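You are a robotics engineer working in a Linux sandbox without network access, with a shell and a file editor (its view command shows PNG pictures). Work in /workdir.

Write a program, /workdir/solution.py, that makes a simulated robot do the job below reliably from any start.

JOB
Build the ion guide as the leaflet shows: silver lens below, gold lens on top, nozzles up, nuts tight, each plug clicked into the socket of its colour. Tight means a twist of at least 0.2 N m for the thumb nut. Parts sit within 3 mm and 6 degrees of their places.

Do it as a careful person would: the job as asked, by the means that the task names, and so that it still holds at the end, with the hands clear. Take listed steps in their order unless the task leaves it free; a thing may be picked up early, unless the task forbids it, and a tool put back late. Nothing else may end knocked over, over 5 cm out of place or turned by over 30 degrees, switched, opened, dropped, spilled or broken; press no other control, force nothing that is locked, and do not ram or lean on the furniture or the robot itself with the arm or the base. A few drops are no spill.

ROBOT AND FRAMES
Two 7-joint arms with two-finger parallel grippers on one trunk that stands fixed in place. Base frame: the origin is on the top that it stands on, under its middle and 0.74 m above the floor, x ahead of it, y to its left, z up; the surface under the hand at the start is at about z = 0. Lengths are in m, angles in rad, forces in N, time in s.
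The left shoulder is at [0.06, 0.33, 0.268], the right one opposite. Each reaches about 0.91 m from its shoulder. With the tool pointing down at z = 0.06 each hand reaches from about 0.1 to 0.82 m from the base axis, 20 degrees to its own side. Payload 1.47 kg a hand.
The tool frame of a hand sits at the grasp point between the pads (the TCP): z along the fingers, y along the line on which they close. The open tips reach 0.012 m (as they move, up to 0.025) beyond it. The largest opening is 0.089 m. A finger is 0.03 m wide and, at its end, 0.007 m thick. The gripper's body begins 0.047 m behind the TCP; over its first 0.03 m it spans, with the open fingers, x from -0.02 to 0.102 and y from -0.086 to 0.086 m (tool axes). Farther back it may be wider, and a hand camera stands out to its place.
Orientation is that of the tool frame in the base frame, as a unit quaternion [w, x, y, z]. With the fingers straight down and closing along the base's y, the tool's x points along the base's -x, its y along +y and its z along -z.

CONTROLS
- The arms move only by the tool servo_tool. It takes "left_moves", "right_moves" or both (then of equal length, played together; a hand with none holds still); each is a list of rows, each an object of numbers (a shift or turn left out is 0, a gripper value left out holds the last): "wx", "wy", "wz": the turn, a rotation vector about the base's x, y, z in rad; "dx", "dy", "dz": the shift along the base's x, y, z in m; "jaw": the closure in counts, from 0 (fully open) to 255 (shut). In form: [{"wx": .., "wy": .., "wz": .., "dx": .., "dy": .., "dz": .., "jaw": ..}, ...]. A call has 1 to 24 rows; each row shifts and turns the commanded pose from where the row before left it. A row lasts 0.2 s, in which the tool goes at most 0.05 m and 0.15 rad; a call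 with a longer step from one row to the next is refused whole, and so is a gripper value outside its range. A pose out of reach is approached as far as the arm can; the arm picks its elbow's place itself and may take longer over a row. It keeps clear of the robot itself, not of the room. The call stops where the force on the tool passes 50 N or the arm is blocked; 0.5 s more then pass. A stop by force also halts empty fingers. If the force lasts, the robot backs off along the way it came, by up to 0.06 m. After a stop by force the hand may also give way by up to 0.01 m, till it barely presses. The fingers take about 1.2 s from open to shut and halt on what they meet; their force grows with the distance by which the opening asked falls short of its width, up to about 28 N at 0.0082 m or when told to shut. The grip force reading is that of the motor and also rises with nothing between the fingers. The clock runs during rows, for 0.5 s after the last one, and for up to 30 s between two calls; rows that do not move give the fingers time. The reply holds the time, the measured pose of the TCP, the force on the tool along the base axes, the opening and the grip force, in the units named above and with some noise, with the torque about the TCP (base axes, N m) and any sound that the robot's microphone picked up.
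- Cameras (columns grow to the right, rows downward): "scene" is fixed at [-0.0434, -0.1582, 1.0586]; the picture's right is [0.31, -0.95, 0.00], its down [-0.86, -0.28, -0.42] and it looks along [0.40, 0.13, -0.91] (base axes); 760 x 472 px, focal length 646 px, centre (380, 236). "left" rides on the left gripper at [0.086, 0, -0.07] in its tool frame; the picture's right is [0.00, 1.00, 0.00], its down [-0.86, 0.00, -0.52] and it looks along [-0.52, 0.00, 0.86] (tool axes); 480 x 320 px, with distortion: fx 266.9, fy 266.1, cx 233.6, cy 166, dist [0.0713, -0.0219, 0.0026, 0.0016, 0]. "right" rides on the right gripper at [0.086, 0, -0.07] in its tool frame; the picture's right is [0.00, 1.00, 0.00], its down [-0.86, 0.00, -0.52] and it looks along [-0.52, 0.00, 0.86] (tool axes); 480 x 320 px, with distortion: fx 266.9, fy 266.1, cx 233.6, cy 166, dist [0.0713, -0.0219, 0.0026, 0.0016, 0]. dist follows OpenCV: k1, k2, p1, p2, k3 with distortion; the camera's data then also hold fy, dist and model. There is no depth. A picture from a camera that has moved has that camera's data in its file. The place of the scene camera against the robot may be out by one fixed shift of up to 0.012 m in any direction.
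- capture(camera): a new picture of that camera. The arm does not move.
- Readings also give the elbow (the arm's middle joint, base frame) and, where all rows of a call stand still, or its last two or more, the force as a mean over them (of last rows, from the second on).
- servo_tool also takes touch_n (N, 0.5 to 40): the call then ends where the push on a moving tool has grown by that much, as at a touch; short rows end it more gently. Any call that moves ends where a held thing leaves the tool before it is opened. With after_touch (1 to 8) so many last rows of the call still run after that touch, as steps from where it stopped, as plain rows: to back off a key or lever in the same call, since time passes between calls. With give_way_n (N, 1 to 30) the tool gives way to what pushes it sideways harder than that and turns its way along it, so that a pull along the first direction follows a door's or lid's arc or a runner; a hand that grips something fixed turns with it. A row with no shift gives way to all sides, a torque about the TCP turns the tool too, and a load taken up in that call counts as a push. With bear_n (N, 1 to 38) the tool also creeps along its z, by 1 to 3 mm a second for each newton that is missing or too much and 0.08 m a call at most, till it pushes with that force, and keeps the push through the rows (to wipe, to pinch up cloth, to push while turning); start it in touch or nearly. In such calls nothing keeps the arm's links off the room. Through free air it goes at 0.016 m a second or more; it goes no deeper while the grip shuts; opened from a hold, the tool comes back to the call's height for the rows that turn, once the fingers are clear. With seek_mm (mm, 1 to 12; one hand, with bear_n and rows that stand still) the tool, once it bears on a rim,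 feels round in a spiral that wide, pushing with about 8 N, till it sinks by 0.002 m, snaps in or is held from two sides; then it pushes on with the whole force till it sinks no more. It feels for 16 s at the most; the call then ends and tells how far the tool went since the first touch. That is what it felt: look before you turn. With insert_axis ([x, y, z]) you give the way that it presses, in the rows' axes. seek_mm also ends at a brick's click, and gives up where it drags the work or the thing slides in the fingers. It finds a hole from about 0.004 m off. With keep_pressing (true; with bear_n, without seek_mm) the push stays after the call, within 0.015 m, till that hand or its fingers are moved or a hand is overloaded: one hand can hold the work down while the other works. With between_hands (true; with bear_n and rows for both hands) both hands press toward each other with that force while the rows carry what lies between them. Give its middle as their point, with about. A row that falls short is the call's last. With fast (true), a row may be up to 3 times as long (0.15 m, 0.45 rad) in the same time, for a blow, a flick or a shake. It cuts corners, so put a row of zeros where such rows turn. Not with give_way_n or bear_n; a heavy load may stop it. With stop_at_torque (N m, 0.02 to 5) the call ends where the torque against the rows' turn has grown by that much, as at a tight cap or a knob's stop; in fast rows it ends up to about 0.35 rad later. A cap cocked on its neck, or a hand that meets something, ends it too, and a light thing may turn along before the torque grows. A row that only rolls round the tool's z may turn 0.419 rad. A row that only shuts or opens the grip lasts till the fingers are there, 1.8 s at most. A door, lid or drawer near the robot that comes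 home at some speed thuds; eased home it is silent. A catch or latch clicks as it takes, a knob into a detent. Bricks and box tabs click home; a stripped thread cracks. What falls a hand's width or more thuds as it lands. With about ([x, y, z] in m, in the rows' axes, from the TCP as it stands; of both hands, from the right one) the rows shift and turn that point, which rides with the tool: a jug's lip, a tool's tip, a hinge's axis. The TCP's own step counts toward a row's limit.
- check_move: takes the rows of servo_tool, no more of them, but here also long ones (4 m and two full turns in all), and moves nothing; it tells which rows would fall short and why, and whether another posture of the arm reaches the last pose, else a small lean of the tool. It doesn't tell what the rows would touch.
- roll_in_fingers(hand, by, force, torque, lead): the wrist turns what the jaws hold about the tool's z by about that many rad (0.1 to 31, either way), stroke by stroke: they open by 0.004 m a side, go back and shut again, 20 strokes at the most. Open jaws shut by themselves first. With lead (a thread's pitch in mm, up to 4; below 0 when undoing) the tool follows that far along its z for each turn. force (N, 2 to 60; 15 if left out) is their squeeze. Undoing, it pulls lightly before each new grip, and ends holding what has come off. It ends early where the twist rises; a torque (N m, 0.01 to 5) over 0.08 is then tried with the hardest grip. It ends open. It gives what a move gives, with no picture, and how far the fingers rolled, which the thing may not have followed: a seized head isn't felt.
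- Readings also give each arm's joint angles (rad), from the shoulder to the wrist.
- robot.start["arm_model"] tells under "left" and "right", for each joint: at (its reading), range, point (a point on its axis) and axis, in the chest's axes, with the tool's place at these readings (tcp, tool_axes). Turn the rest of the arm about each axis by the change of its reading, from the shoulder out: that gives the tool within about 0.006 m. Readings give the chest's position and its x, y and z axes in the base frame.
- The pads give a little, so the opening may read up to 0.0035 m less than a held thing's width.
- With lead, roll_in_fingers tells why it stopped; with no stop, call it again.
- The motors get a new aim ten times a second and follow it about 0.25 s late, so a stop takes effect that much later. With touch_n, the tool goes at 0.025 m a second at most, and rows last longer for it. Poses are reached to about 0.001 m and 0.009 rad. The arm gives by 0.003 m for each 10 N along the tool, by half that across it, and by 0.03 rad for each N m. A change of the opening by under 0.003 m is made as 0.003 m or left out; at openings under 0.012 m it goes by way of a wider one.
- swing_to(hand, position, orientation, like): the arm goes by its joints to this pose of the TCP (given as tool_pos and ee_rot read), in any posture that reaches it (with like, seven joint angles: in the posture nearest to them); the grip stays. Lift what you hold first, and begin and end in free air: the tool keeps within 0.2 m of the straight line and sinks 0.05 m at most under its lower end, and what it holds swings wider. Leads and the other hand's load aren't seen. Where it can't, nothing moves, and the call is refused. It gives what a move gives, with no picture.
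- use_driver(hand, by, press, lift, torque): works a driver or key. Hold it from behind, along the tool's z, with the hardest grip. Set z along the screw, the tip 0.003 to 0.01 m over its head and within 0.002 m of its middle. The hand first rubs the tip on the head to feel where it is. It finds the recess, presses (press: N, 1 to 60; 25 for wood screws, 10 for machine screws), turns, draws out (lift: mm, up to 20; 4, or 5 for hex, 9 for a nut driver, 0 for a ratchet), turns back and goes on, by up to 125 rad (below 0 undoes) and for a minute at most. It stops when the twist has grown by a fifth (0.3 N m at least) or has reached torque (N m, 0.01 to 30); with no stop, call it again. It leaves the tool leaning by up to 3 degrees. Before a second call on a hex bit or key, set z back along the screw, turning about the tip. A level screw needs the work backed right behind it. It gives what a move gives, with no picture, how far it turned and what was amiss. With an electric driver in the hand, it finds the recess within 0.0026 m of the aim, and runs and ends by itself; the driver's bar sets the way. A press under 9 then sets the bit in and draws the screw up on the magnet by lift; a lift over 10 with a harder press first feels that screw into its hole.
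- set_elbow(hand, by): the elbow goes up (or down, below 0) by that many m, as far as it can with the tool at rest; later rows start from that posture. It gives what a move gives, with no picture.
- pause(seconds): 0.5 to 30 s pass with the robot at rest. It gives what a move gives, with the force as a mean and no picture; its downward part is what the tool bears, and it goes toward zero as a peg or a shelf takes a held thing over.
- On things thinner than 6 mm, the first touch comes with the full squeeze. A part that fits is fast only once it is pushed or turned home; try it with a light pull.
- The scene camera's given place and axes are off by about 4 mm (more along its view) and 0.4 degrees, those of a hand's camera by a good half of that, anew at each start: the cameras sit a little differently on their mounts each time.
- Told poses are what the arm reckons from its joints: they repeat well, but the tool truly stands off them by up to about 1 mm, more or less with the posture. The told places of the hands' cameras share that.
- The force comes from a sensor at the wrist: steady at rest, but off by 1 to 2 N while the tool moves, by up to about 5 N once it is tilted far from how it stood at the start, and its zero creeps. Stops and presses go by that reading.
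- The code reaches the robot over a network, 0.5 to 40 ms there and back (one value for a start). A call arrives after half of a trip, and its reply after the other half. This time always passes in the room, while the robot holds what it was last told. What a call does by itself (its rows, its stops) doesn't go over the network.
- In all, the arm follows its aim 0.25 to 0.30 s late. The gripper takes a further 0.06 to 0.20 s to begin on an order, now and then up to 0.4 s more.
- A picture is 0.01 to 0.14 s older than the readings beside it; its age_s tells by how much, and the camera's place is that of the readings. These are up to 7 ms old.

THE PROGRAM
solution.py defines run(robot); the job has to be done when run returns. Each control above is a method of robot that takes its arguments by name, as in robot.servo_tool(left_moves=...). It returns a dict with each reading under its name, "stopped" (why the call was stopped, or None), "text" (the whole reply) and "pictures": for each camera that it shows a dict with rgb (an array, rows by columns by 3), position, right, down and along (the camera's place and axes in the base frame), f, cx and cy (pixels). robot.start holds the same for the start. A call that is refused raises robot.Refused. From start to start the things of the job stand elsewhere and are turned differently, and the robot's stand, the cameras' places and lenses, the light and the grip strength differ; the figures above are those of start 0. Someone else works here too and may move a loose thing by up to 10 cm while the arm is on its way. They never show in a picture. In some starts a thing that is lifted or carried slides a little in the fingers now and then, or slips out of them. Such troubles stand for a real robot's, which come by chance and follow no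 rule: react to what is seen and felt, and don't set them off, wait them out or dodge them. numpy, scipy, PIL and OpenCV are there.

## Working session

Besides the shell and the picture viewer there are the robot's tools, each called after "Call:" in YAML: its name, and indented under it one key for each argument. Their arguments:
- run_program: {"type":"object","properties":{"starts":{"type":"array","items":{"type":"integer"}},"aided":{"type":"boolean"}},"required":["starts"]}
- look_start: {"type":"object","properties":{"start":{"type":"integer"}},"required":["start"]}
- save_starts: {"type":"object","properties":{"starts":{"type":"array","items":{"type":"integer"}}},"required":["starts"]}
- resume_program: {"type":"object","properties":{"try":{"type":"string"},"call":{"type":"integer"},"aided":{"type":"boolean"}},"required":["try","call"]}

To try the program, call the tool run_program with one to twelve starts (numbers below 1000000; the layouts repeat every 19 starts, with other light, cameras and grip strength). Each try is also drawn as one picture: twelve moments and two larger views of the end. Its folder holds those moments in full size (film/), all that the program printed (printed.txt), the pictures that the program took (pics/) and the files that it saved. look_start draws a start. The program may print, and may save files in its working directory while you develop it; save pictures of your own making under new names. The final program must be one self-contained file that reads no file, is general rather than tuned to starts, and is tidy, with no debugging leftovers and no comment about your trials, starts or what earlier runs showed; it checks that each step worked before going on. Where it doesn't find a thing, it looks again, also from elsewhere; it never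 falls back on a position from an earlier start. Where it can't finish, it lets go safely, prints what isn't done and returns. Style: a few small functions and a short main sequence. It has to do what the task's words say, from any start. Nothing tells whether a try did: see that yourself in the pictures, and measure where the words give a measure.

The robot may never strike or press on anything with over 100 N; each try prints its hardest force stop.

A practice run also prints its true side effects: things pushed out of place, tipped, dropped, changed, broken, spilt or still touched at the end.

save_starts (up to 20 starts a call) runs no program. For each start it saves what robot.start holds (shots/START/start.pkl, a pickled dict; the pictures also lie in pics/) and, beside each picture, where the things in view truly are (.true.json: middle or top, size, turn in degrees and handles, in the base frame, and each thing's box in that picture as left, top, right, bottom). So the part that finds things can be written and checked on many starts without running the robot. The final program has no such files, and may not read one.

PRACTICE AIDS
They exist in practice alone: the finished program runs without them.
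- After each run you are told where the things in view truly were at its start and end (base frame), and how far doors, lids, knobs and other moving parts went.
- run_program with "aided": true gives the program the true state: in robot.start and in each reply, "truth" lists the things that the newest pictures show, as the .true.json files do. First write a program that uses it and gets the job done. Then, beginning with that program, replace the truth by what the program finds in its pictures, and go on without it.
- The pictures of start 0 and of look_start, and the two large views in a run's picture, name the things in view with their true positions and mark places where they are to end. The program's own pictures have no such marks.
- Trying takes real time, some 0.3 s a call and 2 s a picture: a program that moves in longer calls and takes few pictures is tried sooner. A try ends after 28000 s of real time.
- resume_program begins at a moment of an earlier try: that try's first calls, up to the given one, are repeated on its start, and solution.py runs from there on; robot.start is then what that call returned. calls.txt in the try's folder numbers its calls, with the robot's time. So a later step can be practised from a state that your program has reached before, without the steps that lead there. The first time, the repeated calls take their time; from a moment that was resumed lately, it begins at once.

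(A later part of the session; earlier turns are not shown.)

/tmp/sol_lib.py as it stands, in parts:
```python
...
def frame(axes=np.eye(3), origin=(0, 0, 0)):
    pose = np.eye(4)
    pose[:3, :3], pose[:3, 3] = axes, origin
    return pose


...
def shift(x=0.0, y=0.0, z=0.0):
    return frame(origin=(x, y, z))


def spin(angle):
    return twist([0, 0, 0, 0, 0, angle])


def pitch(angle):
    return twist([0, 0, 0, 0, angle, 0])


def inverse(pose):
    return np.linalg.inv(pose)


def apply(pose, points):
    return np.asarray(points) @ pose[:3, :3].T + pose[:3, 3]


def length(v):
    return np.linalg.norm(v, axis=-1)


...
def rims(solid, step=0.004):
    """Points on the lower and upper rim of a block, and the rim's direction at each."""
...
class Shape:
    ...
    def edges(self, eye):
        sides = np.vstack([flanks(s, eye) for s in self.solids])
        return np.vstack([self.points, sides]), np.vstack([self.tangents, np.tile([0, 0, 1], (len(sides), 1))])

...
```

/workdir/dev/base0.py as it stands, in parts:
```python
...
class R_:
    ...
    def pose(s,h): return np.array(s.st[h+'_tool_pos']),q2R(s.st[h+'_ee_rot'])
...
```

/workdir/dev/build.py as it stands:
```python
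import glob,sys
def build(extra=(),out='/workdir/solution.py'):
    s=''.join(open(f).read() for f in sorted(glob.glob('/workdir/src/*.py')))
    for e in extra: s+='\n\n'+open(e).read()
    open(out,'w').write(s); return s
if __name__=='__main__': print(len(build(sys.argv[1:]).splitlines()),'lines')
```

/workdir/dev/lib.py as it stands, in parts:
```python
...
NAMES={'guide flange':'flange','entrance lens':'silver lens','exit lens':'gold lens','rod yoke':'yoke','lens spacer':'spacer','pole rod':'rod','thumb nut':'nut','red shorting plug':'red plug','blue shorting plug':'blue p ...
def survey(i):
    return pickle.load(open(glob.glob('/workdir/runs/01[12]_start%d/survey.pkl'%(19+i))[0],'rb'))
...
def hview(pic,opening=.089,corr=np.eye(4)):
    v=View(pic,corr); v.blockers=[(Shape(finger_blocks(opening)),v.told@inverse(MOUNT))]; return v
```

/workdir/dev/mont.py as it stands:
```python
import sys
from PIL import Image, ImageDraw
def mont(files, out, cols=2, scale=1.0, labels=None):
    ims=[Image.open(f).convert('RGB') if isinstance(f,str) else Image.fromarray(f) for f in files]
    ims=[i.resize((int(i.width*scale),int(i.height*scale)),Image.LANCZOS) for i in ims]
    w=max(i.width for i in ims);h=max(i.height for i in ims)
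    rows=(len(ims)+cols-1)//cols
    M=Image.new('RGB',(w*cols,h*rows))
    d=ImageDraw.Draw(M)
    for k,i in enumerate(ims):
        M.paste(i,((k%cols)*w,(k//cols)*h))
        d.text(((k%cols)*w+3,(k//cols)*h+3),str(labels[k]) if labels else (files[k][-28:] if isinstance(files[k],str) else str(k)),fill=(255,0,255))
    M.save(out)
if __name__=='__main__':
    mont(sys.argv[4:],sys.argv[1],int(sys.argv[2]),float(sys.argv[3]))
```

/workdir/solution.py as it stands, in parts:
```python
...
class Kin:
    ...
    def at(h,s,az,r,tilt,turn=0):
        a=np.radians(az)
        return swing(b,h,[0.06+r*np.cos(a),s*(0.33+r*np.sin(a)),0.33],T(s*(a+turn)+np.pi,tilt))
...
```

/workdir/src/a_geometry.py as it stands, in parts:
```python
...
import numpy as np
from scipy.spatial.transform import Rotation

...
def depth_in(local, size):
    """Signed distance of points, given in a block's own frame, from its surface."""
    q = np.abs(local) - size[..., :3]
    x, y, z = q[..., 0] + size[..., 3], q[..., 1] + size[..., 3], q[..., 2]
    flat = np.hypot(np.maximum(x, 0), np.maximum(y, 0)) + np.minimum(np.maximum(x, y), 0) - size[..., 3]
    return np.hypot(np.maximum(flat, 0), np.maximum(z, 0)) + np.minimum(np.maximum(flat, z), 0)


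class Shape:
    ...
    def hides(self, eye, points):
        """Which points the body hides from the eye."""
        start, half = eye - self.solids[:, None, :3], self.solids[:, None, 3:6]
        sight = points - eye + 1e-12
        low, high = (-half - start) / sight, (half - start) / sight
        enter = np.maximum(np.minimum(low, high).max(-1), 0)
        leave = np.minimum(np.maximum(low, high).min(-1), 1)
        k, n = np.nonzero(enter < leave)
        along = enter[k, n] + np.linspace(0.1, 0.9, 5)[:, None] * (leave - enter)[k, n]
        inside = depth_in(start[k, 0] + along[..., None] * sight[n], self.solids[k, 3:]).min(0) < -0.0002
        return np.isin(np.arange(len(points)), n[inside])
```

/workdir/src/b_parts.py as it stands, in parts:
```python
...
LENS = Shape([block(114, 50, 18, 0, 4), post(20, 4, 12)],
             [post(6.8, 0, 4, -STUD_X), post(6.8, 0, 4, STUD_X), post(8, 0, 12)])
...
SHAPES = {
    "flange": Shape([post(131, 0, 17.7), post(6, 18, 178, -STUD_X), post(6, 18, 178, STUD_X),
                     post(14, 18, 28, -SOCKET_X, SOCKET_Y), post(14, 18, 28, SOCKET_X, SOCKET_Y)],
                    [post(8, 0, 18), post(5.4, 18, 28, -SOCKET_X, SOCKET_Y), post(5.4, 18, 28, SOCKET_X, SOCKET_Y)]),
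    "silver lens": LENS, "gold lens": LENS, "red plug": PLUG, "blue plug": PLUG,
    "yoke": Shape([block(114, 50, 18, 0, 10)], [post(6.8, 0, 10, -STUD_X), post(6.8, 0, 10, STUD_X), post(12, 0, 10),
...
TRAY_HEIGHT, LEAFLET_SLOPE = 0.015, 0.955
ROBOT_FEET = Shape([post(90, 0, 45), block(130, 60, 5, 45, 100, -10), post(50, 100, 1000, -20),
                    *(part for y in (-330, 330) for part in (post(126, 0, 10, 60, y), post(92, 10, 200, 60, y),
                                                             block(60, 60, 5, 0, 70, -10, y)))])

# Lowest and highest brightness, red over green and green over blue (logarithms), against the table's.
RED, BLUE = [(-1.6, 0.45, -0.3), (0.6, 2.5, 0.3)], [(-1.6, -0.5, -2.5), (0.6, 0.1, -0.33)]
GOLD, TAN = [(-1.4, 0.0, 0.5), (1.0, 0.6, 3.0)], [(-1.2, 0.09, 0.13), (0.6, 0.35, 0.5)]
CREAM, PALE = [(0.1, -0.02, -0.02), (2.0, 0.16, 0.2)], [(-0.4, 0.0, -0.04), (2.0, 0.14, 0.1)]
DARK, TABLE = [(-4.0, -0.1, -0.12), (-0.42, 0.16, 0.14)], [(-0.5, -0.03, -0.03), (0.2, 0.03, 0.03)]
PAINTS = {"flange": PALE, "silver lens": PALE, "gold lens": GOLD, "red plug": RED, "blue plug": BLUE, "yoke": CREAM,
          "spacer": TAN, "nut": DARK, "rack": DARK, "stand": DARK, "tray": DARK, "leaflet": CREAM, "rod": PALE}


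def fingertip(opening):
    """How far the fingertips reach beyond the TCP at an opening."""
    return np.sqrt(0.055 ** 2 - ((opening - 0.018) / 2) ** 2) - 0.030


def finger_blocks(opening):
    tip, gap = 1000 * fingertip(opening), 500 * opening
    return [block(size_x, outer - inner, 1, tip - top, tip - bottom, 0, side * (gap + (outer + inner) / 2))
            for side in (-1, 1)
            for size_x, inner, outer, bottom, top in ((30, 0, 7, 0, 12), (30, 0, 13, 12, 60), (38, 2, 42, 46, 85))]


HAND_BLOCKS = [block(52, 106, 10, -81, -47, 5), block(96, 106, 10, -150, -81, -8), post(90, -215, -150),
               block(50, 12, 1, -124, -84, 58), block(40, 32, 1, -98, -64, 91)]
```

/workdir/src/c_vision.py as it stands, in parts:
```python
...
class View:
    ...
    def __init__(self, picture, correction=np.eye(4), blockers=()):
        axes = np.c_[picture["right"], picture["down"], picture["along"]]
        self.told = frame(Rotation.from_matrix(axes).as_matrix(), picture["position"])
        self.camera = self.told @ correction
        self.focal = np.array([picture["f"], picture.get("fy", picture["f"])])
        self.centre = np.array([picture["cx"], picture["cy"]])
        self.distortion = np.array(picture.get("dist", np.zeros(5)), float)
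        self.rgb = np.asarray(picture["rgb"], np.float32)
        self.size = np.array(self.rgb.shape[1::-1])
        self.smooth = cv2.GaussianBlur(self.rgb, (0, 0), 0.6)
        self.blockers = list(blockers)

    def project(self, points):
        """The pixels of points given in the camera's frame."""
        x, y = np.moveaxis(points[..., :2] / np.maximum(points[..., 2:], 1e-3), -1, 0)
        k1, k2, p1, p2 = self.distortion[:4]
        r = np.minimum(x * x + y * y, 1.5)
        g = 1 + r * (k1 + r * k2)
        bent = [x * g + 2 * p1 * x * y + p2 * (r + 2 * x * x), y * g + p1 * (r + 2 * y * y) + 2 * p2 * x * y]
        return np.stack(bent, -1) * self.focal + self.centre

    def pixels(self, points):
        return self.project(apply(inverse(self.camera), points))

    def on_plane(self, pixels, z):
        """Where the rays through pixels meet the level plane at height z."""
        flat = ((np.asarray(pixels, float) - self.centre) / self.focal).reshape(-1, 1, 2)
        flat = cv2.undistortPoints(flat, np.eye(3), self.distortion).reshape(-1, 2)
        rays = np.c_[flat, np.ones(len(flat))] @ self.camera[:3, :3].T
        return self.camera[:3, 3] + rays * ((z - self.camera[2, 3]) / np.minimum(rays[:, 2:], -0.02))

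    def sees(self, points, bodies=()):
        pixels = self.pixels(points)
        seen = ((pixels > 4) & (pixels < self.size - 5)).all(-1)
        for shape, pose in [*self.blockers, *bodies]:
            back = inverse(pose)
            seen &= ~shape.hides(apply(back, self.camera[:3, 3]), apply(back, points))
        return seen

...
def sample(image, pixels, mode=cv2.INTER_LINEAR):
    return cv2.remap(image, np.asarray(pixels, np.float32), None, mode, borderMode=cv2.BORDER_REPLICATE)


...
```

View /workdir/dev/m1.png

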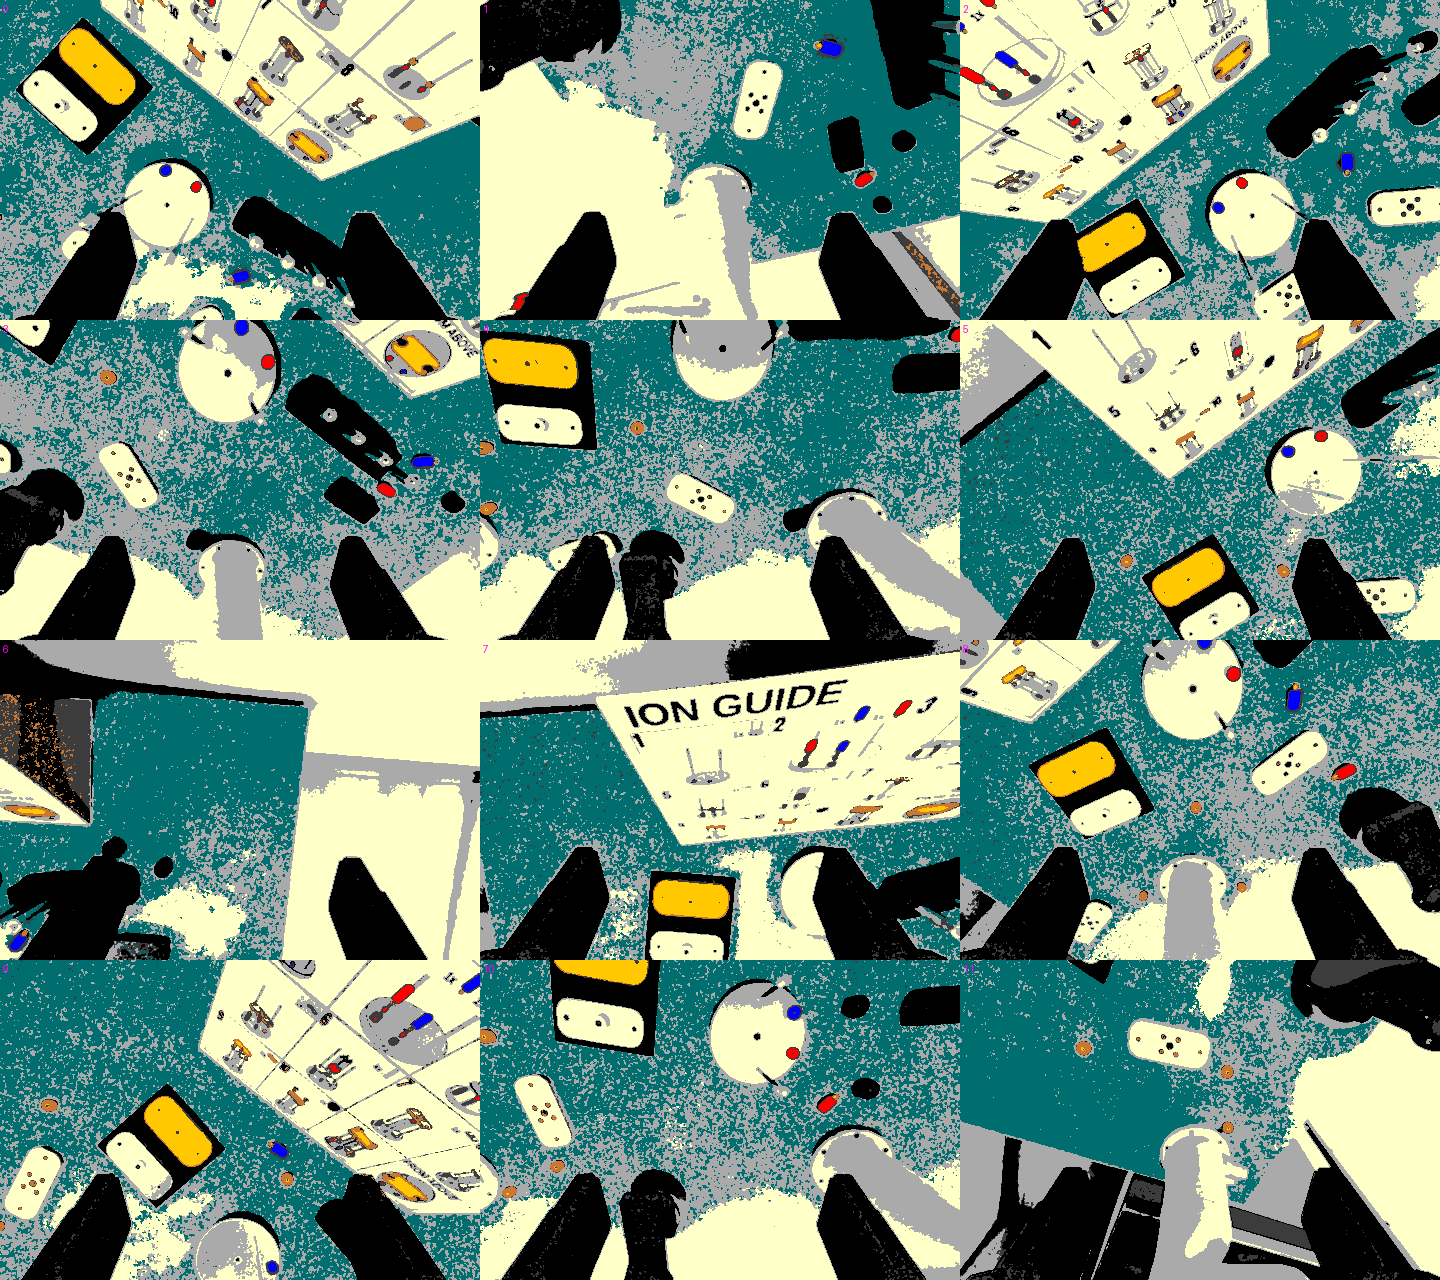

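```bash
cd /workdir && python - <<'E'
s=open('src/b_parts.py').read()
i=s.index('# Lowest and highest'); j=s.index('def fingertip')
s=s[:i]+'''# Lowest and highest brightness, red over green and green over blue (logarithms), against the table's.
PAINTS = {
    "red": [(-1.6, 0.45, -0.3), (0.6, 2.5, 0.3)], "blue": [(-1.6, -0.5, -2.5), (0.6, 0.1, -0.33)],
    "gold": [(-1.4, -0.05, 0.3), (1.0, 0.6, 3.0)], "tan": [(-1.2, 0.09, 0.13), (0.6, 0.35, 0.5)],
    "cream": [(0.1, 0.0, 0.0), (2.0, 0.16, 0.2)], "silver": [(-0.4, -0.02, -0.04), (2.0, 0.14, 0.1)],
    "dark": [(-4.0, -0.1, -0.12), (-0.38, 0.16, 0.14)], "table": [(-0.5, -0.035, -0.035), (0.25, 0.035, 0.035)],
}


def patch(solid, *scales):
    """Points inside a block's upper rim."""
    rim = np.array_split(rims(solid)[0], 2)[1]
    return np.vstack([solid[:3] + (rim - solid[:3]) * [s, s, 1] for s in scales])


def plug_colours(colour):
    return {colour: shift_points(np.linspace(0.012, 0.030, 7)), "gold": shift_points(np.linspace(0.003, 0.007, 3))}


def shift_points(heights):
    return np.outer(heights, [0, 0, 1])


COLOURS = {
    "flange": {"red": patch(SHAPES["flange"].solids[3], 0.7), "blue": patch(SHAPES["flange"].solids[4], 0.7)},
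    "red plug": plug_colours("red"), "blue plug": plug_colours("blue"),
    "silver lens": {"silver": patch(LENS.solids[0], 0.6, 0.9)}, "gold lens": {"gold": patch(LENS.solids[0], 0.6, 0.9)},
    "yoke": {"cream": patch(SHAPES["yoke"].solids[0], 0.8, 0.9)},
    "spacer": {"tan": patch(SHAPES["spacer"].solids[0], 0.72)},
    "nut": {"dark": patch(SHAPES["nut"].solids[1], 0.5, 0.8)},
    "rack": {"dark": patch(SHAPES["rack"].solids[0], 0.9)}, "stand": {"dark": patch(SHAPES["stand"].solids[0], 0.8)},
    "tray": {"dark": patch(SHAPES["tray"].solids[0], 0.95)},
    "leaflet": {"cream": patch(SHAPES["leaflet"].solids[0], 0.97)[:, :] * [0.3, 1, 1]},
}


def lying(radius, middle):
    return shift(z=radius) @ pitch(-np.pi / 2) @ shift(z=-middle)


def turns(count, span=2 * np.pi):
    return np.arange(count) * span / count


# How each thing rests: its pose, the height of the outline that shows best from above, and the turns to try.
UPRIGHT = np.eye(4)
RESTS = {
    "leaflet": [(pitch(-LEAFLET_SLOPE), 0.0, np.radians(np.arange(-30, 31, 1.5)))],
    "flange": [(UPRIGHT, 0.018, turns(72))],
    "tray": [(UPRIGHT, 0.004, turns(45, np.pi))],
    "rack": [(UPRIGHT, 0.024, turns(60, np.pi))],
    "stand": [(UPRIGHT, 0.014, turns(30, np.pi))],
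    "silver lens": [(shift(z=TRAY_HEIGHT), 0.019, turns(36, np.pi))],
    "gold lens": [(shift(z=TRAY_HEIGHT), 0.019, turns(36, np.pi))],
    "yoke": [(UPRIGHT, 0.010, turns(36, np.pi))],
    "nut": [(UPRIGHT, 0.020, [0])],
    "spacer": [(UPRIGHT, 0.012, [0])],
    "red plug": [(lying(0.007, 0.021), 0.007, turns(24))],
    "blue plug": [(lying(0.007, 0.021), 0.007, turns(24))],
}


'''+s[j:]
open('src/b_parts.py','w').write(s)

s=open('src/c_vision.py').read()
i=s.index('    def on_plane'); j=s.index('    def sees')
s=s[:i]+s[j:]
s=s.replace('''        self.blockers = list(blockers)
''','''        self.blockers = list(blockers)
        logs = np.log(self.smooth + 4)
        self.tones = np.dstack([logs.mean(-1), logs[..., 0] - logs[..., 1], logs[..., 1] - logs[..., 2]])

    def balance(self, tint):
        """Makes the tones relative to the table's, whose tint in this camera is given."""
        self.tones -= tint
        bare = length(self.tones[..., 1:]) < 0.03
        if bare.any():
            self.tones[..., 0] -= np.percentile(self.tones[..., 0][bare], 60)

    def painted(self, paint):
        return cv2.inRange(self.tones, *np.array(PAINTS[paint])).astype(np.float32) / 255
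''')
s+='''

def table_tint(views):
    """The tones of the bare table in one camera's pictures."""
    points = grid(np.arange(0.12, 0.43, 0.02), np.arange(-0.5, 0.51, 0.02), 0).reshape(-1, 3)
    return np.median(np.vstack([sample(v.tones, v.pixels(points)[None])[0][v.sees(points)] for v in views]), 0)


def grid(xs, ys, z):
    return np.stack(np.broadcast_arrays(xs[None], ys[:, None], float(z)), -1)


# ---------------------------------------------------------------- finding things from above

CELL = 0.0015
TABLE_TOP = np.array([[-0.12, -0.70], [0.72, 0.70]])


def ground_maps(views, region, z, paints, bodies=()):
    """Maps of a region of the level plane z, averaged over the views: edge directions, then each paint."""
    xs, ys = (np.arange(low + 3.5 * CELL, high, 8 * CELL) for low, high in region.T)
    points, size = grid(xs, ys, z), (8 * len(xs), 8 * len(ys))
    total, count = np.zeros((*size[::-1], 2 + len(paints)), np.float32), np.zeros(size[::-1], np.float32)
    for view in views:
        seen = view.sees(points.reshape(-1, 3), bodies).reshape(points.shape[:2])
        if seen.any():
            weight = cv2.resize(seen.astype(np.float32), size) ** 2
            pixels = cv2.resize(np.clip(view.pixels(points), -500, 1500).astype(np.float32), size)
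            sharp = sample(view.smooth, cv2.resize(pixels, None, fx=2, fy=2))
            flat = cv2.resize(sharp, size, interpolation=cv2.INTER_AREA)
            gx, gy = (cv2.Sobel(flat, -1, *order, scale=1 / 8) for order in ((1, 0), (0, 1)))
            xx, yy, xy = (cv2.transform(v, np.ones((1, 3))) for v in (gx * gx, gy * gy, gx * gy))
            layers = [(xx - yy) / (xx + yy + 80), 2 * xy / (xx + yy + 80)]
            total += np.dstack(layers + [sample(view.painted(p), pixels) for p in paints]) * weight[..., None]
            count += weight
    return total / np.maximum(count, 0.9)[..., None]


def template(kind, pose, z):
    """What a thing at the origin adds to the maps: its outline at height z and its colours."""
    points, tangents = SHAPES[kind].edges(apply(inverse(pose), [0, 0, 10]))
    points, tangents = apply(pose, points), tangents @ pose[:3, :3].T
    keep = (points[:, 2] > z - 0.001) & (points[:, 2] < z + 0.011) & (np.abs(tangents[:, 2]) < 0.9)
    angle = 2 * np.arctan2(tangents[keep, 1], tangents[keep, 0])
    spots = [apply(pose, p) for p in COLOURS[kind].values()]
    layers = [(points[keep], -0.6 * np.cos(angle)), (points[keep], -0.6 * np.sin(angle))]
    layers += [(p, 0.4 / len(spots)) for p in spots]
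    half = int(max(length(p[:, :2]).max() for p, _ in layers) / CELL) + 2
    image = np.zeros((2 * half + 1, 2 * half + 1, len(layers)), np.float32)
    for layer, (p, value) in enumerate(layers):
        column, row = np.round(p[:, :2] / CELL).astype(int).T + half
        np.add.at(image, (row, column, layer), value / len(p))
    return image


def candidates(kind, views, region=TABLE_TOP, bodies=(), most=6):
    """The likeliest poses of a thing in a region, as (score, pose), the best first."""
    found = []
    for rest, z, angles in RESTS[kind]:
        maps = ground_maps(views, region, z, COLOURS[kind], bodies)
        best, best_angle = np.zeros((2, *maps.shape[:2]), np.float32)
        for angle in angles:
            pattern = template(kind, spin(angle) @ rest, z)
            padded = cv2.copyMakeBorder(maps, *[len(pattern) // 2] * 4, cv2.BORDER_CONSTANT)
            score = cv2.matchTemplate(padded, pattern, cv2.TM_CCORR)
            best_angle[score > best] = angle
            np.maximum(best, score, out=best)
        for _ in range(most):
            _, score, _, (column, row) = cv2.minMaxLoc(best)
            place = region[0] + CELL * np.array([column, row])
            found.append((score, shift(*place) @ spin(best_angle[row, column]) @ rest))
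            cv2.circle(best, (column, row), int(0.8 * SHAPES[kind].radius / CELL), 0, -1)
    return sorted(found, key=lambda entry: -entry[0])
'''
open('src/c_vision.py','w').write(s)
s=open('dev/lib.py').read()
s+='''
def sviews(i):
    pics,truth=survey(i); V=[]
    for h in('left','right'):
        W=[hview(p[3]) for p in pics if p[0]==h]
        for v in W: v.blockers.append((ROBOT_FEET,np.eye(4))); v.hand=h
        t=table_tint(W)
        for v in W: v.balance(t)
        V+=W
    return V,truth
'''
open('dev/lib.py','w').write(s)
E
cat > /tmp/a.py <<'E'
exec(open('/workdir/dev/lib.py').read())
cv2.setNumThreads(1)
N={'leaflet':1,'flange':1,'tray':1,'rack':1,'stand':1,'silver lens':1,'gold lens':1,'yoke':2,'nut':2,'spacer':4,'red plug':1,'blue plug':1}
for i in map(int,sys.argv[1:]):
    V,truth=sviews(i); t0=time.time(); out=[]; bodies=[]
    for kind,n in N.items():
        reg=np.array([[.36,-.4],[.62,.4]]) if kind=='leaflet' else TABLE_TOP
        if kind=='leaflet': reg=np.array([[.36,-.6],[.64,.6]])
        C=candidates(kind,V,reg,bodies)
        T=[np.array(t['centre'][:2])-([.0965,0] if kind=='leaflet' else 0) for t in truth if NAMES[t['name']]==kind]
        def err(p): return min([length(apply(p,SHAPES[kind].middle*(kind!='leaflet'))[:2]-t) for t in T],default=-.001)*1000
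        out.append('%s %s|%.2f'%(kind[:4],','.join('%.2f(%d)'%(s,err(p)) for s,p in C[:n]),C[n][0]))
        if kind in('leaflet','flange'): bodies.append((SHAPES[kind],C[0][1]))
    print(i,'%.0fs'%(time.time()-t0),' '.join(out),flush=True)
E
(python /tmp/a.py 0 1 2 3 4 5 6 7 8 9 > /tmp/o1 & python /tmp/a.py 10 11 12 13 14 15 16 17 18 > /tmp/o2; wait); cat /tmp/o1 /tmp/o2
```

```text
Still running in the background as job /tmp/bash_jobs.1000/69298f0de01a (pid 2430).
```

```bash
cd /workdir; cat /tmp/o1 /tmp/o2; cat /tmp/bash_jobs.1000/69298f0de01a/stderr | tail -5; cat /tmp/bash_jobs.1000/69298f0de01a/rc; ps aux | grep a.py | head
```

```text
0 74s leaf 0.63(2)|0.35 flan 0.57(1)|0.23 tray 0.50(-1)|0.36 rack 0.61(4)|0.55 stan 0.69(3)|0.52 silv 0.70(3)|0.57 gold 0.66(1)|0.32 yoke 0.66(1),0.60(2)|0.47 nut 0.60(4),0.55(4)|0.48 spac 0.62(2),0.61(3),0.59(4),0.56(2)|0.27 red  0.53(4)|0.31 blue 0.48(0)|0.33
1 73s leaf 0.65(4)|0.35 flan 0.58(1)|0.24 tray 0.45(-1)|0.37 rack 0.56(3)|0.54 stan 0.62(4)|0.51 silv 0.76(0)|0.57 gold 0.72(1)|0.36 yoke 0.77(1),0.68(4)|0.55 nut 0.58(2),0.56(4)|0.51 spac 0.66(3),0.65(1),0.63(3),0.54(0)|0.23 red  0.42(2)|0.37 blue 0.46(1)|0.37
2 73s leaf 0.59(6)|0.34 flan 0.55(1)|0.24 tray 0.44(4)|0.30 rack 0.63(3)|0.46 stan 0.79(2)|0.50 silv 0.70(4)|0.58 gold 0.64(3)|0.32 yoke 0.79(3),0.69(3)|0.46 nut 0.77(3),0.70(2)|0.52 spac 0.57(2),0.52(5),0.50(2),0.44(4)|0.41 red  0.52(2)|0.36 blue 0.56(1)|0.32
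3 71s leaf 0.64(7)|0.39 flan 0.58(0)|0.23 tray 0.47(-1)|0.35 rack 0.66(0)|0.52 stan 0.79(0)|0.52 silv 0.80(1)|0.71 gold 0.77(1)|0.40 yoke 0.89(1),0.89(1)|0.47 nut 0.81(0),0.78(0)|0.50 spac 0.79(0),0.78(1),0.76(0),0.76(0)|0.37 red  0.49(0)|0.34 blue 0.45(1)|0.34
4 66s leaf 0.67(5)|0.36 flan 0.62(0)|0.24 tray 0.47(0)|0.41 rack 0.59(1)|0.51 stan 0.74(0)|0.47 silv 0.81(0)|0.62 gold 0.81(1)|0.41 yoke 0.90(2),0.90(1)|0.43 nut 0.76(1),0.75(0)|0.51 spac 0.88(1),0.85(1),0.83(0),0.82(0)|0.32 red  0.55(0)|0.39 blue 0.59(2)|0.35
5 69s leaf 0.55(3)|0.36 flan 0.53(2)|0.23 tray 0.51(3)|0.41 rack 0.53(2)|0.50 stan 0.58(3)|0.51 silv 0.76(2)|0.63 gold 0.75(2)|0.39 yoke 0.84(3),0.78(2)|0.42 nut 0.63(4),0.51(10)|0.49 spac 0.81(1),0.77(3),0.76(1),0.69(2)|0.34 red  0.37(3)|0.35 blue 0.35(621)|0.34
6 69s leaf 0.58(-1)|0.35 flan 0.57(0)|0.22 tray 0.45(0)|0.30 rack 0.58(2)|0.38 stan 0.65(3)|0.47 silv 0.79(0)|0.67 gold 0.74(0)|0.39 yoke 0.76(1),0.67(1)|0.46 nut 0.63(2),0.62(3)|0.49 spac 0.80(0),0.80(1),0.74(1),0.64(0)|0.31 red  0.42(3)|0.32 blue 0.40(1)|0.32
7 73s leaf 0.65(6)|0.39 flan 0.61(0)|0.25 tray 0.46(-1)|0.31 rack 0.57(-1)|0.36 stan 0.71(-1)|0.50 silv 0.73(0)|0.61 gold 0.70(0)|0.37 yoke 0.84(0),0.82(2)|0.53 nut 0.68(2),0.66(2)|0.52 spac 0.64(1),0.64(0),0.62(0),0.60(1)|0.30 red  0.45(0)|0.35 blue 0.45(0)|0.35
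8 68s leaf 0.66(6)|0.35 flan 0.56(2)|0.28 tray 0.46(1)|0.34 rack 0.62(1)|0.39 stan 0.68(1)|0.53 silv 0.70(2)|0.65 gold 0.66(2)|0.35 yoke 0.78(1),0.66(0)|0.46 nut 0.72(1),0.68(1)|0.54 spac 0.53(2),0.53(1),0.49(2),0.46(3)|0.31 red  0.43(1)|0.34 blue 0.52(1)|0.34
9 67s leaf 0.66(-1)|0.37 flan 0.56(0)|0.33 tray 0.48(-1)|0.36 rack 0.62(-1)|0.52 stan 0.67(-1)|0.52 silv 0.79(2)|0.63 gold 0.76(1)|0.39 yoke 0.82(1),0.73(1)|0.51 nut 0.70(1),0.66(2)|0.49 spac 0.74(2),0.69(0),0.69(1),0.68(0)|0.33 red  0.56(1)|0.35 blue 0.40(3)|0.38
10 73s leaf 0.66(5)|0.37 flan 0.61(1)|0.22 tray 0.49(0)|0.42 rack 0.67(1)|0.51 stan 0.81(1)|0.47 silv 0.79(0)|0.61 gold 0.80(1)|0.41 yoke 0.87(0),0.86(1)|0.45 nut 0.83(1),0.80(2)|0.52 spac 0.87(1),0.84(1),0.81(1),0.79(1)|0.31 red  0.50(1)|0.38 blue 0.57(1)|0.38
11 75s leaf 0.69(-1)|0.40 flan 0.57(2)|0.27 tray 0.44(-1)|0.31 rack 0.59(-1)|0.37 stan 0.65(-1)|0.51 silv 0.71(3)|0.66 gold 0.69(3)|0.36 yoke 0.79(3),0.72(2)|0.47 nut 0.66(3),0.55(1)|0.54 spac 0.79(2),0.67(2),0.62(3),0.60(3)|0.28 red  0.43(2)|0.36 blue 0.42(2)|0.36
12 75s leaf 0.56(3)|0.35 flan 0.57(2)|0.23 tray 0.44(2)|0.41 rack 0.51(6)|0.50 stan 0.58(5)|0.47 silv 0.67(1)|0.56 gold 0.66(2)|0.34 yoke 0.68(4),0.53(198)|0.49 nut 0.54(4),0.48(803)|0.48 spac 0.66(4),0.53(2),0.42(2),0.39(3)|0.25 red  0.45(5)|0.38 blue 0.44(3)|0.38
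13 70s leaf 0.70(7)|0.39 flan 0.64(0)|0.25 tray 0.52(-1)|0.39 rack 0.67(-1)|0.38 stan 0.79(-1)|0.51 silv 0.78(1)|0.64 gold 0.76(0)|0.38 yoke 0.90(0),0.87(1)|0.49 nut 0.81(0),0.80(1)|0.53 spac 0.85(0),0.75(1),0.71(0),0.67(1)|0.34 red  0.52(0)|0.33 blue 0.48(1)|0.33
14 60s leaf 0.66(6)|0.37 flan 0.57(2)|0.25 tray 0.46(3)|0.30 rack 0.63(2)|0.39 stan 0.61(3)|0.52 silv 0.72(3)|0.62 gold 0.70(3)|0.36 yoke 0.68(3),0.65(2)|0.43 nut 0.62(2),0.62(3)|0.49 spac 0.69(4),0.57(4),0.54(4),0.48(4)|0.33 red  0.48(2)|0.34 blue 0.48(2)|0.34
15 68s leaf 0.59(4)|0.36 flan 0.68(2)|0.27 tray 0.53(1)|0.41 rack 0.63(2)|0.51 stan 0.76(2)|0.49 silv 0.76(2)|0.59 gold 0.76(3)|0.43 yoke 0.84(1),0.81(2)|0.44 nut 0.80(1),0.75(2)|0.52 spac 0.78(2),0.68(3),0.62(1),0.60(2)|0.27 red  0.57(3)|0.40 blue 0.47(1)|0.40
16 71s leaf 0.67(-1)|0.39 flan 0.52(2)|0.28 tray 0.49(-1)|0.42 rack 0.62(-1)|0.51 stan 0.73(-1)|0.47 silv 0.68(3)|0.67 gold 0.68(2)|0.35 yoke 0.83(0),0.54(3)|0.42 nut 0.77(1),0.72(1)|0.52 spac 0.60(0),0.58(4),0.47(4),0.43(5)|0.33 red  0.50(0)|0.30 blue 0.38(3)|0.31
17 70s leaf 0.60(0)|0.35 flan 0.53(2)|0.22 tray 0.45(2)|0.41 rack 0.59(2)|0.51 stan 0.69(3)|0.47 silv 0.77(1)|0.61 gold 0.75(0)|0.37 yoke 0.77(0),0.76(3)|0.42 nut 0.74(3),0.66(1)|0.51 spac 0.69(1),0.68(0),0.67(0),0.66(2)|0.28 red  0.52(2)|0.39 blue 0.39(464)|0.38
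18 70s leaf 0.61(3)|0.34 flan 0.62(4)|0.24 tray 0.50(-1)|0.41 rack 0.53(-1)|0.51 stan 0.64(-1)|0.51 silv 0.78(1)|0.62 gold 0.75(1)|0.39 yoke 0.79(1),0.67(3)|0.48 nut 0.56(4),0.55(4)|0.50 spac 0.80(1),0.74(1),0.68(1),0.57(3)|0.25 red  0.38(2)|0.36 blue 0.44(4)|0.36
0
agent     2568  0.0  0.0   4320  2620 ?        S    08:36   0:00 grep a.py
```

```bash
cd /workdir && python - <<'E'
s=open('src/c_vision.py').read()
i=s.index('CELL = 0.0015')
s=s[:i]+'''TABLE_TOP = np.array([[-0.10, -0.68], [0.68, 0.68]])


def ground_maps(views, region, z, cell, paints, bodies):
    """Maps of a region of the level plane z, averaged over the views: edge directions, then each paint."""
    step = round(0.012 / cell)
    xs, ys = (np.arange(low + (step - 1) / 2 * cell, high, step * cell) for low, high in region.T)
    points = grid(xs, ys, z)
    total = np.zeros((step * len(ys), step * len(xs), 3 + len(paints)), np.float32)
    for view in views:
        seen = view.sees(points.reshape(-1, 3), bodies).reshape(points.shape[:2])
        if not seen.any():
            continue
        x, y, w, h = cv2.boundingRect(cv2.dilate(seen.astype(np.uint8), None))
        size, window = (step * w, step * h), np.s_[y:y + h, x:x + w]
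        pixels = np.clip(view.pixels(points[window]), -500, 1500).astype(np.float32)
        flat = cv2.resize(sample(view.smooth, cv2.resize(pixels, None, fx=2 * step, fy=2 * step)), size)
        gx, gy = (cv2.Sobel(flat, -1, *order, scale=1 / 8) for order in ((1, 0), (0, 1)))
        xx, yy, xy = (cv2.transform(v, np.ones((1, 3))) for v in (gx * gx, gy * gy, gx * gy))
        layers = [np.ones_like(xx), (xx - yy) / (xx + yy + 50), 2 * xy / (xx + yy + 50)]
        layers += [sample(view.painted(paint), cv2.resize(pixels, size)) for paint in paints]
        weight = cv2.resize(seen[window].astype(np.float32), size) ** 2
        total[step * y:step * (y + h), step * x:step * (x + w)] += np.dstack(layers) * weight[..., None]
    return np.moveaxis(total[..., 1:] / np.maximum(total[..., :1], 0.9), -1, 0)


def overlap(spectrum, points, values, cell):
    """For every place on a map, the mean product of the map and a pattern of points put there."""
    pattern = np.zeros(spectrum.shape, np.complex64)
    column, row = np.round(points[:, :2] / cell).astype(int).T
    np.add.at(pattern, (row, column), values / len(points))
    return np.maximum(fft.ifft2(spectrum * fft.fft2(pattern).conj()).real, 0)


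def score_map(kind, rest, views, region, bodies):
    """How well a thing's outline and colours fit at each place of a region, at its best turn there."""
    pose, z, angles = rest
    shape = SHAPES[kind]
    cell = 0.0015 if shape.radius < 0.03 else 0.003
    along, across, *paints = ground_maps(views, region, z, cell, COLOURS[kind], bodies)
    size = [fft.next_fast_len(n + int(shape.radius / cell)) for n in along.shape]
    edges, *paints = (fft.fft2(layer, size) for layer in [along + 1j * across, *paints])
    points, tangents = shape.edges(apply(inverse(pose), [0, 0, 10]))
    points, tangents = apply(pose, points), tangents @ pose[:3, :3].T
    keep = (points[:, 2] > z - 0.001) & (points[:, 2] < z + 0.011) & (np.abs(tangents[:, 2]) < 0.9)
    direction = np.arctan2(tangents[keep, 1], tangents[keep, 0])
    best, best_angle = np.zeros((2, *size), np.float32)
    for angle in angles:
        score = overlap(edges, apply(spin(angle), points[keep]), -np.exp(2j * (direction + angle)), cell)
        for paint, (spots, weight) in zip(paints, COLOURS[kind].values()):
            score *= 1 - weight + weight * overlap(paint, apply(spin(angle) @ pose, spots), 1.0, cell)
        best_angle[score > best] = angle
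        np.maximum(best, score, out=best)
    return best[:along.shape[0], :along.shape[1]], best_angle, cell


def candidates(kind, views, region=TABLE_TOP, bodies=(), most=6):
    """The likeliest poses of a thing in a region, as (score, pose), the best first."""
    found = []
    for rest in RESTS[kind]:
        scores, angles, cell = score_map(kind, rest, views, region, bodies)
        rows, columns = np.indices(scores.shape)
        for _ in range(most):
            row, column = np.unravel_index(scores.argmax(), scores.shape)
            place = region[0] + cell * np.array([column, row])
            found.append((float(scores[row, column]), shift(*place) @ spin(angles[row, column]) @ rest[0]))
            scores[np.hypot(rows - row, columns - column) * cell < 0.8 * SHAPES[kind].radius] = 0
    return sorted(found, key=lambda entry: -entry[0])
'''
open('src/c_vision.py','w').write(s)
s=open('src/a_geometry.py').read()
s=s.replace('from scipy.spatial','from scipy import fft\nfrom scipy.spatial')
s=s.replace('''        """Which points the body hides from the eye."""
        start, half = eye - self.solids[:, None, :3], self.solids[:, None, 3:6]
        sight = points - eye + 1e-12
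        low, high = (-half - start) / sight, (half - start) / sight
        enter = np.maximum(np.minimum(low, high).max(-1), 0)
        leave = np.minimum(np.maximum(low, high).min(-1), 1)
        k, n = np.nonzero(enter < leave)
        along = enter[k, n] + np.linspace(0.1, 0.9, 5)[:, None] * (leave - enter)[k, n]
        inside = depth_in(start[k, 0] + along[..., None] * sight[n], self.solids[k, 3:]).min(0) < -0.0002
        return np.isin(np.arange(len(points)), n[inside])
''','''        """Which points the body hides from the eye."""
        start, half, sight = eye - self.solids[:, :3], self.solids[:, 3:6], points - eye + 1e-12
        enter, leave = 0.0, 1.0
        for axis in range(3):
            ends = [(side * half[:, axis] - start[:, axis])[:, None] / sight[:, axis] for side in (-1, 1)]
            enter, leave = np.maximum(enter, np.minimum(*ends)), np.minimum(leave, np.maximum(*ends))
        k, n = np.nonzero(enter < leave)
        along = enter[k, n] + np.linspace(0.1, 0.9, 5)[:, None] * (leave - enter)[k, n]
        inside = depth_in(start[k] + along[..., None] * sight[n], self.solids[k, 3:]).min(0) < -0.0002
        return np.bincount(n[inside], minlength=len(points)) > 0
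''')
open('src/a_geometry.py','w').write(s)
s=open('src/c_vision.py').read()
s=s.replace('''            seen &= ~shape.hides(apply(back, self.camera[:3, 3]), apply(back, points))''','''            seen[seen] = ~shape.hides(apply(back, self.camera[:3, 3]), apply(back, points[seen]))''')
open('src/c_vision.py','w').write(s)
s=open('src/b_parts.py').read()
i=s.index('def patch'); j=s.index('def lying')
s=s[:i]+'''def patch(kind, index, *scales):
    """Points inside the upper rim of one of a thing's blocks."""
    solid = SHAPES[kind].solids[index]
    rim = np.array_split(rims(solid)[0], 2)[1]
    return np.vstack([solid[:3] + (rim - solid[:3]) * [s, s, 1] for s in scales])


# Where each thing shows which paint, and how much that counts in telling it.
PLUG_BODY, PLUG_PIN = (np.outer(np.linspace(*ends, 7), [0, 0, 0.001]) for ends in ((12, 30), (3, 7)))
COLOURS = {
    "flange": {"red": (patch("flange", 3, 0.6), 0.6), "blue": (patch("flange", 4, 0.6), 0.6)},
    "red plug": {"red": (PLUG_BODY, 1), "gold": (PLUG_PIN, 0.25)},
    "blue plug": {"blue": (PLUG_BODY, 1), "gold": (PLUG_PIN, 0.25)},
    "silver lens": {"silver": (patch("silver lens", 0, 0.6, 0.85), 1)},
    "gold lens": {"gold": (patch("gold lens", 0, 0.6, 0.85), 1)},
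    "yoke": {"cream": (patch("yoke", 0, 0.7, 0.85), 0.8)},
    "spacer": {"tan": (patch("spacer", 0, 0.72), 1)},
    "nut": {"dark": (patch("nut", 1, 0.5, 0.8), 1)},
    "rack": {"dark": (patch("rack", 0, 0.85), 1)},
    "stand": {"dark": (patch("stand", 0, 0.8), 1)},
    "tray": {"dark": (patch("tray", 0, 0.95), 1)},
    "leaflet": {"cream": (patch("leaflet", 0, 0.97) * [0.3, 1, 1], 1)},
}


'''+s[j:]
s=s.replace('np.arange(-30, 31, 1.5)','np.arange(-24, 25, 2)').replace('turns(72)','turns(48)').replace('turns(45, np.pi)','turns(36, np.pi)').replace('turns(60, np.pi)','turns(45, np.pi)').replace('turns(30, np.pi)','turns(24, np.pi)').replace('0.019, turns(36, np.pi)','0.019, turns(30, np.pi)').replace('0.010, turns(36, np.pi)','0.010, turns(30, np.pi)').replace('turns(24))','turns(18))')
open('src/b_parts.py','w').write(s)
E
cat > dev/evalsurvey.py <<'E'
exec(open('/workdir/dev/lib.py').read())
cv2.setNumThreads(1)
N={'leaflet':1,'flange':1,'gold lens':1,'yoke':2,'silver lens':1,'tray':1,'rack':1,'stand':1,'nut':2,'spacer':4,'red plug':1,'blue plug':1}
for i in map(int,sys.argv[1:]):
    V,truth=sviews(i); t0=time.time(); out=[]; bodies=[]
    for kind,n in N.items():
        reg=np.array([[.36,-.6],[.64,.6]]) if kind=='leaflet' else TABLE_TOP
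        C=candidates(kind,V,reg,[b for k,b in bodies if not(kind=='tray' and 'lens' in k)])
        T=[np.array(t['centre'][:2])-([.0965,0] if kind=='leaflet' else 0) for t in truth if NAMES[t['name']]==kind]
        def err(p): return min([length(apply(p,SHAPES[kind].middle*(kind!='leaflet'))[:2]-t) for t in T],default=-.001)*1000
        out.append('%s %s|%d'%(kind[:3],','.join('%d%s'%(100*s,'(!%d)'%err(p) if err(p)>7 else '') for s,p in C[:n]),100*C[n][0]))
        bodies+=[(kind,(SHAPES[kind],p)) for s,p in C[:n]]
    print(i,'%.0fs'%(time.time()-t0),' '.join(out),flush=True)
E
timeout 200 python -m cProfile -s tottime dev/evalsurvey.py 12 | head -20
```

```text
12 11s lea 34(!9)|13 fla 32|4 gol 49|9 yok 52,32(!199)|32 sil 44|30 tra 21|12 rac 36|21 sta 42|14 nut 29,20(!8)|18 spa 47,29,20,17|4 red 22|2 blu 25|2
         816563 function calls (799973 primitive calls) in 14.400 seconds

   Ordered by: internal time

   ncalls  tottime  percall  cumtime  percall filename:lineno(function)
     1419    3.827    0.003    3.827    0.003 {built-in method scipy.fft._pocketfft.pypocketfft.c2c}
      448    2.118    0.005    2.118    0.005 {remap}
       12    0.664    0.055    5.279    0.440 sol_lib.py:367(ground_maps)
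      779    0.601    0.001    0.601    0.001 {method 'read' of '_io.BufferedReader' objects}
      696    0.591    0.001    4.830    0.007 sol_lib.py:390(overlap)
    69/66    0.516    0.007    0.538    0.008 {built-in method _imp.create_dynamic}
      816    0.462    0.001    0.462    0.001 {resize}
       12    0.405    0.034   10.792    0.899 sol_lib.py:398(score_map)
     1712    0.405    0.000    0.600    0.000 sol_lib.py:124(hides)
       12    0.378    0.032   11.207    0.934 sol_lib.py:420(candidates)
      240    0.203    0.001    0.203    0.001 {inRange}
      384    0.173    0.000    0.173    0.000 {Sobel}
      208    0.173    0.001    0.180    0.001 _shape_base_impl.py:676(dstack)
      208    0.163    0.001    1.154    0.006 sol_lib.py:285(sees)
```

```bash
cd /workdir && cat > /tmp/exp.py <<'E'
def run(robot):
    rng=np.random.default_rng(0); log=[]
    def pose(r): 
        q=r['left_ee_rot']; return frame(Rotation.from_quat([*q[1:],q[0]]).as_matrix(),r['left_tool_pos'])
    r=robot.swing_to(hand='left',position=[.3,.05,.26],orientation=[0,0,1,0]); print(sorted(r.keys()))
    aim=np.array([.3,.05,.26]); log.append(('swing',aim.copy(),r['left_tool_pos'],r['left_ee_rot'],r['left_joint angles']))
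    r=robot.pause(seconds=.5); log.append(('pause',aim.copy(),r['left_tool_pos'],r['left_ee_rot'],r['left_joint angles']))
    def mv(tag,*ds):
        nonlocal aim
        r=robot.servo_tool(left_moves=[dict(dx=float(d[0]),dy=float(d[1]),dz=float(d[2])) for d in ds]); aim=aim+np.sum(ds,0)
        log.append((tag,aim.copy(),r['left_tool_pos'],r['left_ee_rot'],r['left_joint angles']))
    for i in range(16): mv('x',[.0002,0,0])
    for i in range(12): mv('-x',[-.0002,0,0])
    for i in range(12): mv('y',[0,.0003,0])
    for i in range(10): mv('ob',[.004,.004,0],[-.004,-.004,0])
    for i in range(10): mv('ob0',[.004,.004,0],[0,0,0],[0,0,0],[-.004,-.004,0])
    for i in range(10): mv('obs',[.004,.004,0],[0,0,0],[0,0,0],[-.004+.0002,-.004+.0002,0])
    for i in range(10): mv('z',[0,0,.004],[0,0,0],[0,0,0],[.0002,.0002,-.004])
    for i in range(16): mv('rnd',rng.uniform(-.006,.006,3))
    import pickle; pickle.dump(log,open('log.pkl','wb'))
E
python dev/build.py /tmp/exp.py
```

```text
453 lines
```

Call:
run_program:
  starts: [7]
  aided: true

```text
start 7: the program ran to its end; ended at 100 s after 98 calls; force stops 0; side effects: none; picture: runs/013_start7/film.png
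truly, at the start (base frame, m): guide flange middle [0.274, 0.094, 0.089], turned 94.0 degrees; entrance lens middle [0.331, 0.292, 0.021], turned -87.0 degrees; exit lens middle [0.411, 0.296, 0.021], turned -87.0 degrees; rod yoke middle [0.276, 0.515, 0.005], turned -59.0 degrees; rod yoke middle [0.271, -0.039, 0.005], turned 158.0 degrees; lens spacer middle [0.375, 0.404, 0.006], turned 92.0 degrees; lens spacer middle [0.169, 0.228, 0.006], turned 119.0 degrees; pole rod middle [0.396, -0.059, 0.057], turned -97.0 degrees; pole rod middle [0.39, -0.105, 0.057], turned -97.0 degrees; pole rod middle [0.385, -0.151, 0.057], turned -97.0 degrees; pole rod middle [0.379, -0.196, 0.057], turned -97.0 degrees; thumb nut middle [0.4, -0.28, 0.01], turned 40.0 degrees; thumb nut middle [0.288, -0.363, 0.01], turned -151.0 degrees; red shorting plug middle [0.09, 0.098, 0.007], turned -109.0 degrees; blue shorting plug middle [0.201, -0.16, 0.007], turned -68.0 degrees; ion guide leaflet middle [0.582, 0.017, 0.133], turned -89.0 degrees
truly, at the end (base frame, m): guide flange middle [0.274, 0.094, 0.089], turned 94.0 degrees; entrance lens middle [0.331, 0.292, 0.021], turned -87.0 degrees; exit lens middle [0.411, 0.296, 0.021], turned -87.0 degrees; rod yoke middle [0.276, 0.515, 0.005], turned -59.0 degrees; rod yoke middle [0.271, -0.039, 0.005], turned 158.0 degrees; lens spacer middle [0.375, 0.404, 0.006], turned 92.0 degrees; lens spacer middle [0.169, 0.228, 0.006], turned 119.0 degrees; lens spacer middle [0.206, 0.328, 0.006], turned 15.0 degrees; lens spacer middle [0.162, 0.388, 0.006], turned -64.0 degrees; pole rod middle [0.396, -0.059, 0.057], turned -97.0 degrees; pole rod middle [0.39, -0.105, 0.057], turned -97.0 degrees; pole rod middle [0.385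, -0.151, 0.057], turned -97.0 degrees; pole rod middle [0.379, -0.196, 0.057], turned -97.0 degrees; thumb nut middle [0.4, -0.28, 0.01], turned 40.0 degrees; thumb nut middle [0.288, -0.363, 0.01], turned -151.0 degrees; red shorting plug middle [0.09, 0.098, 0.007], turned -109.0 degrees
['chest axes', 'chest position', 'clock', 'left_contact_force', 'left_ee_rot', 'left_elbow', 'left_finger_force', 'left_ft_torque', 'left_joint angles', 'left_opening', 'left_tool_pos', 'pictures', 'right_contact_force', 'right_ee_rot', 'right_elbow', 'right_finger_force', 'right_ft_torque', 'right_joint angles', 'right_opening', 'right_tool_pos', 'stopped', 'text', 'truth']
```

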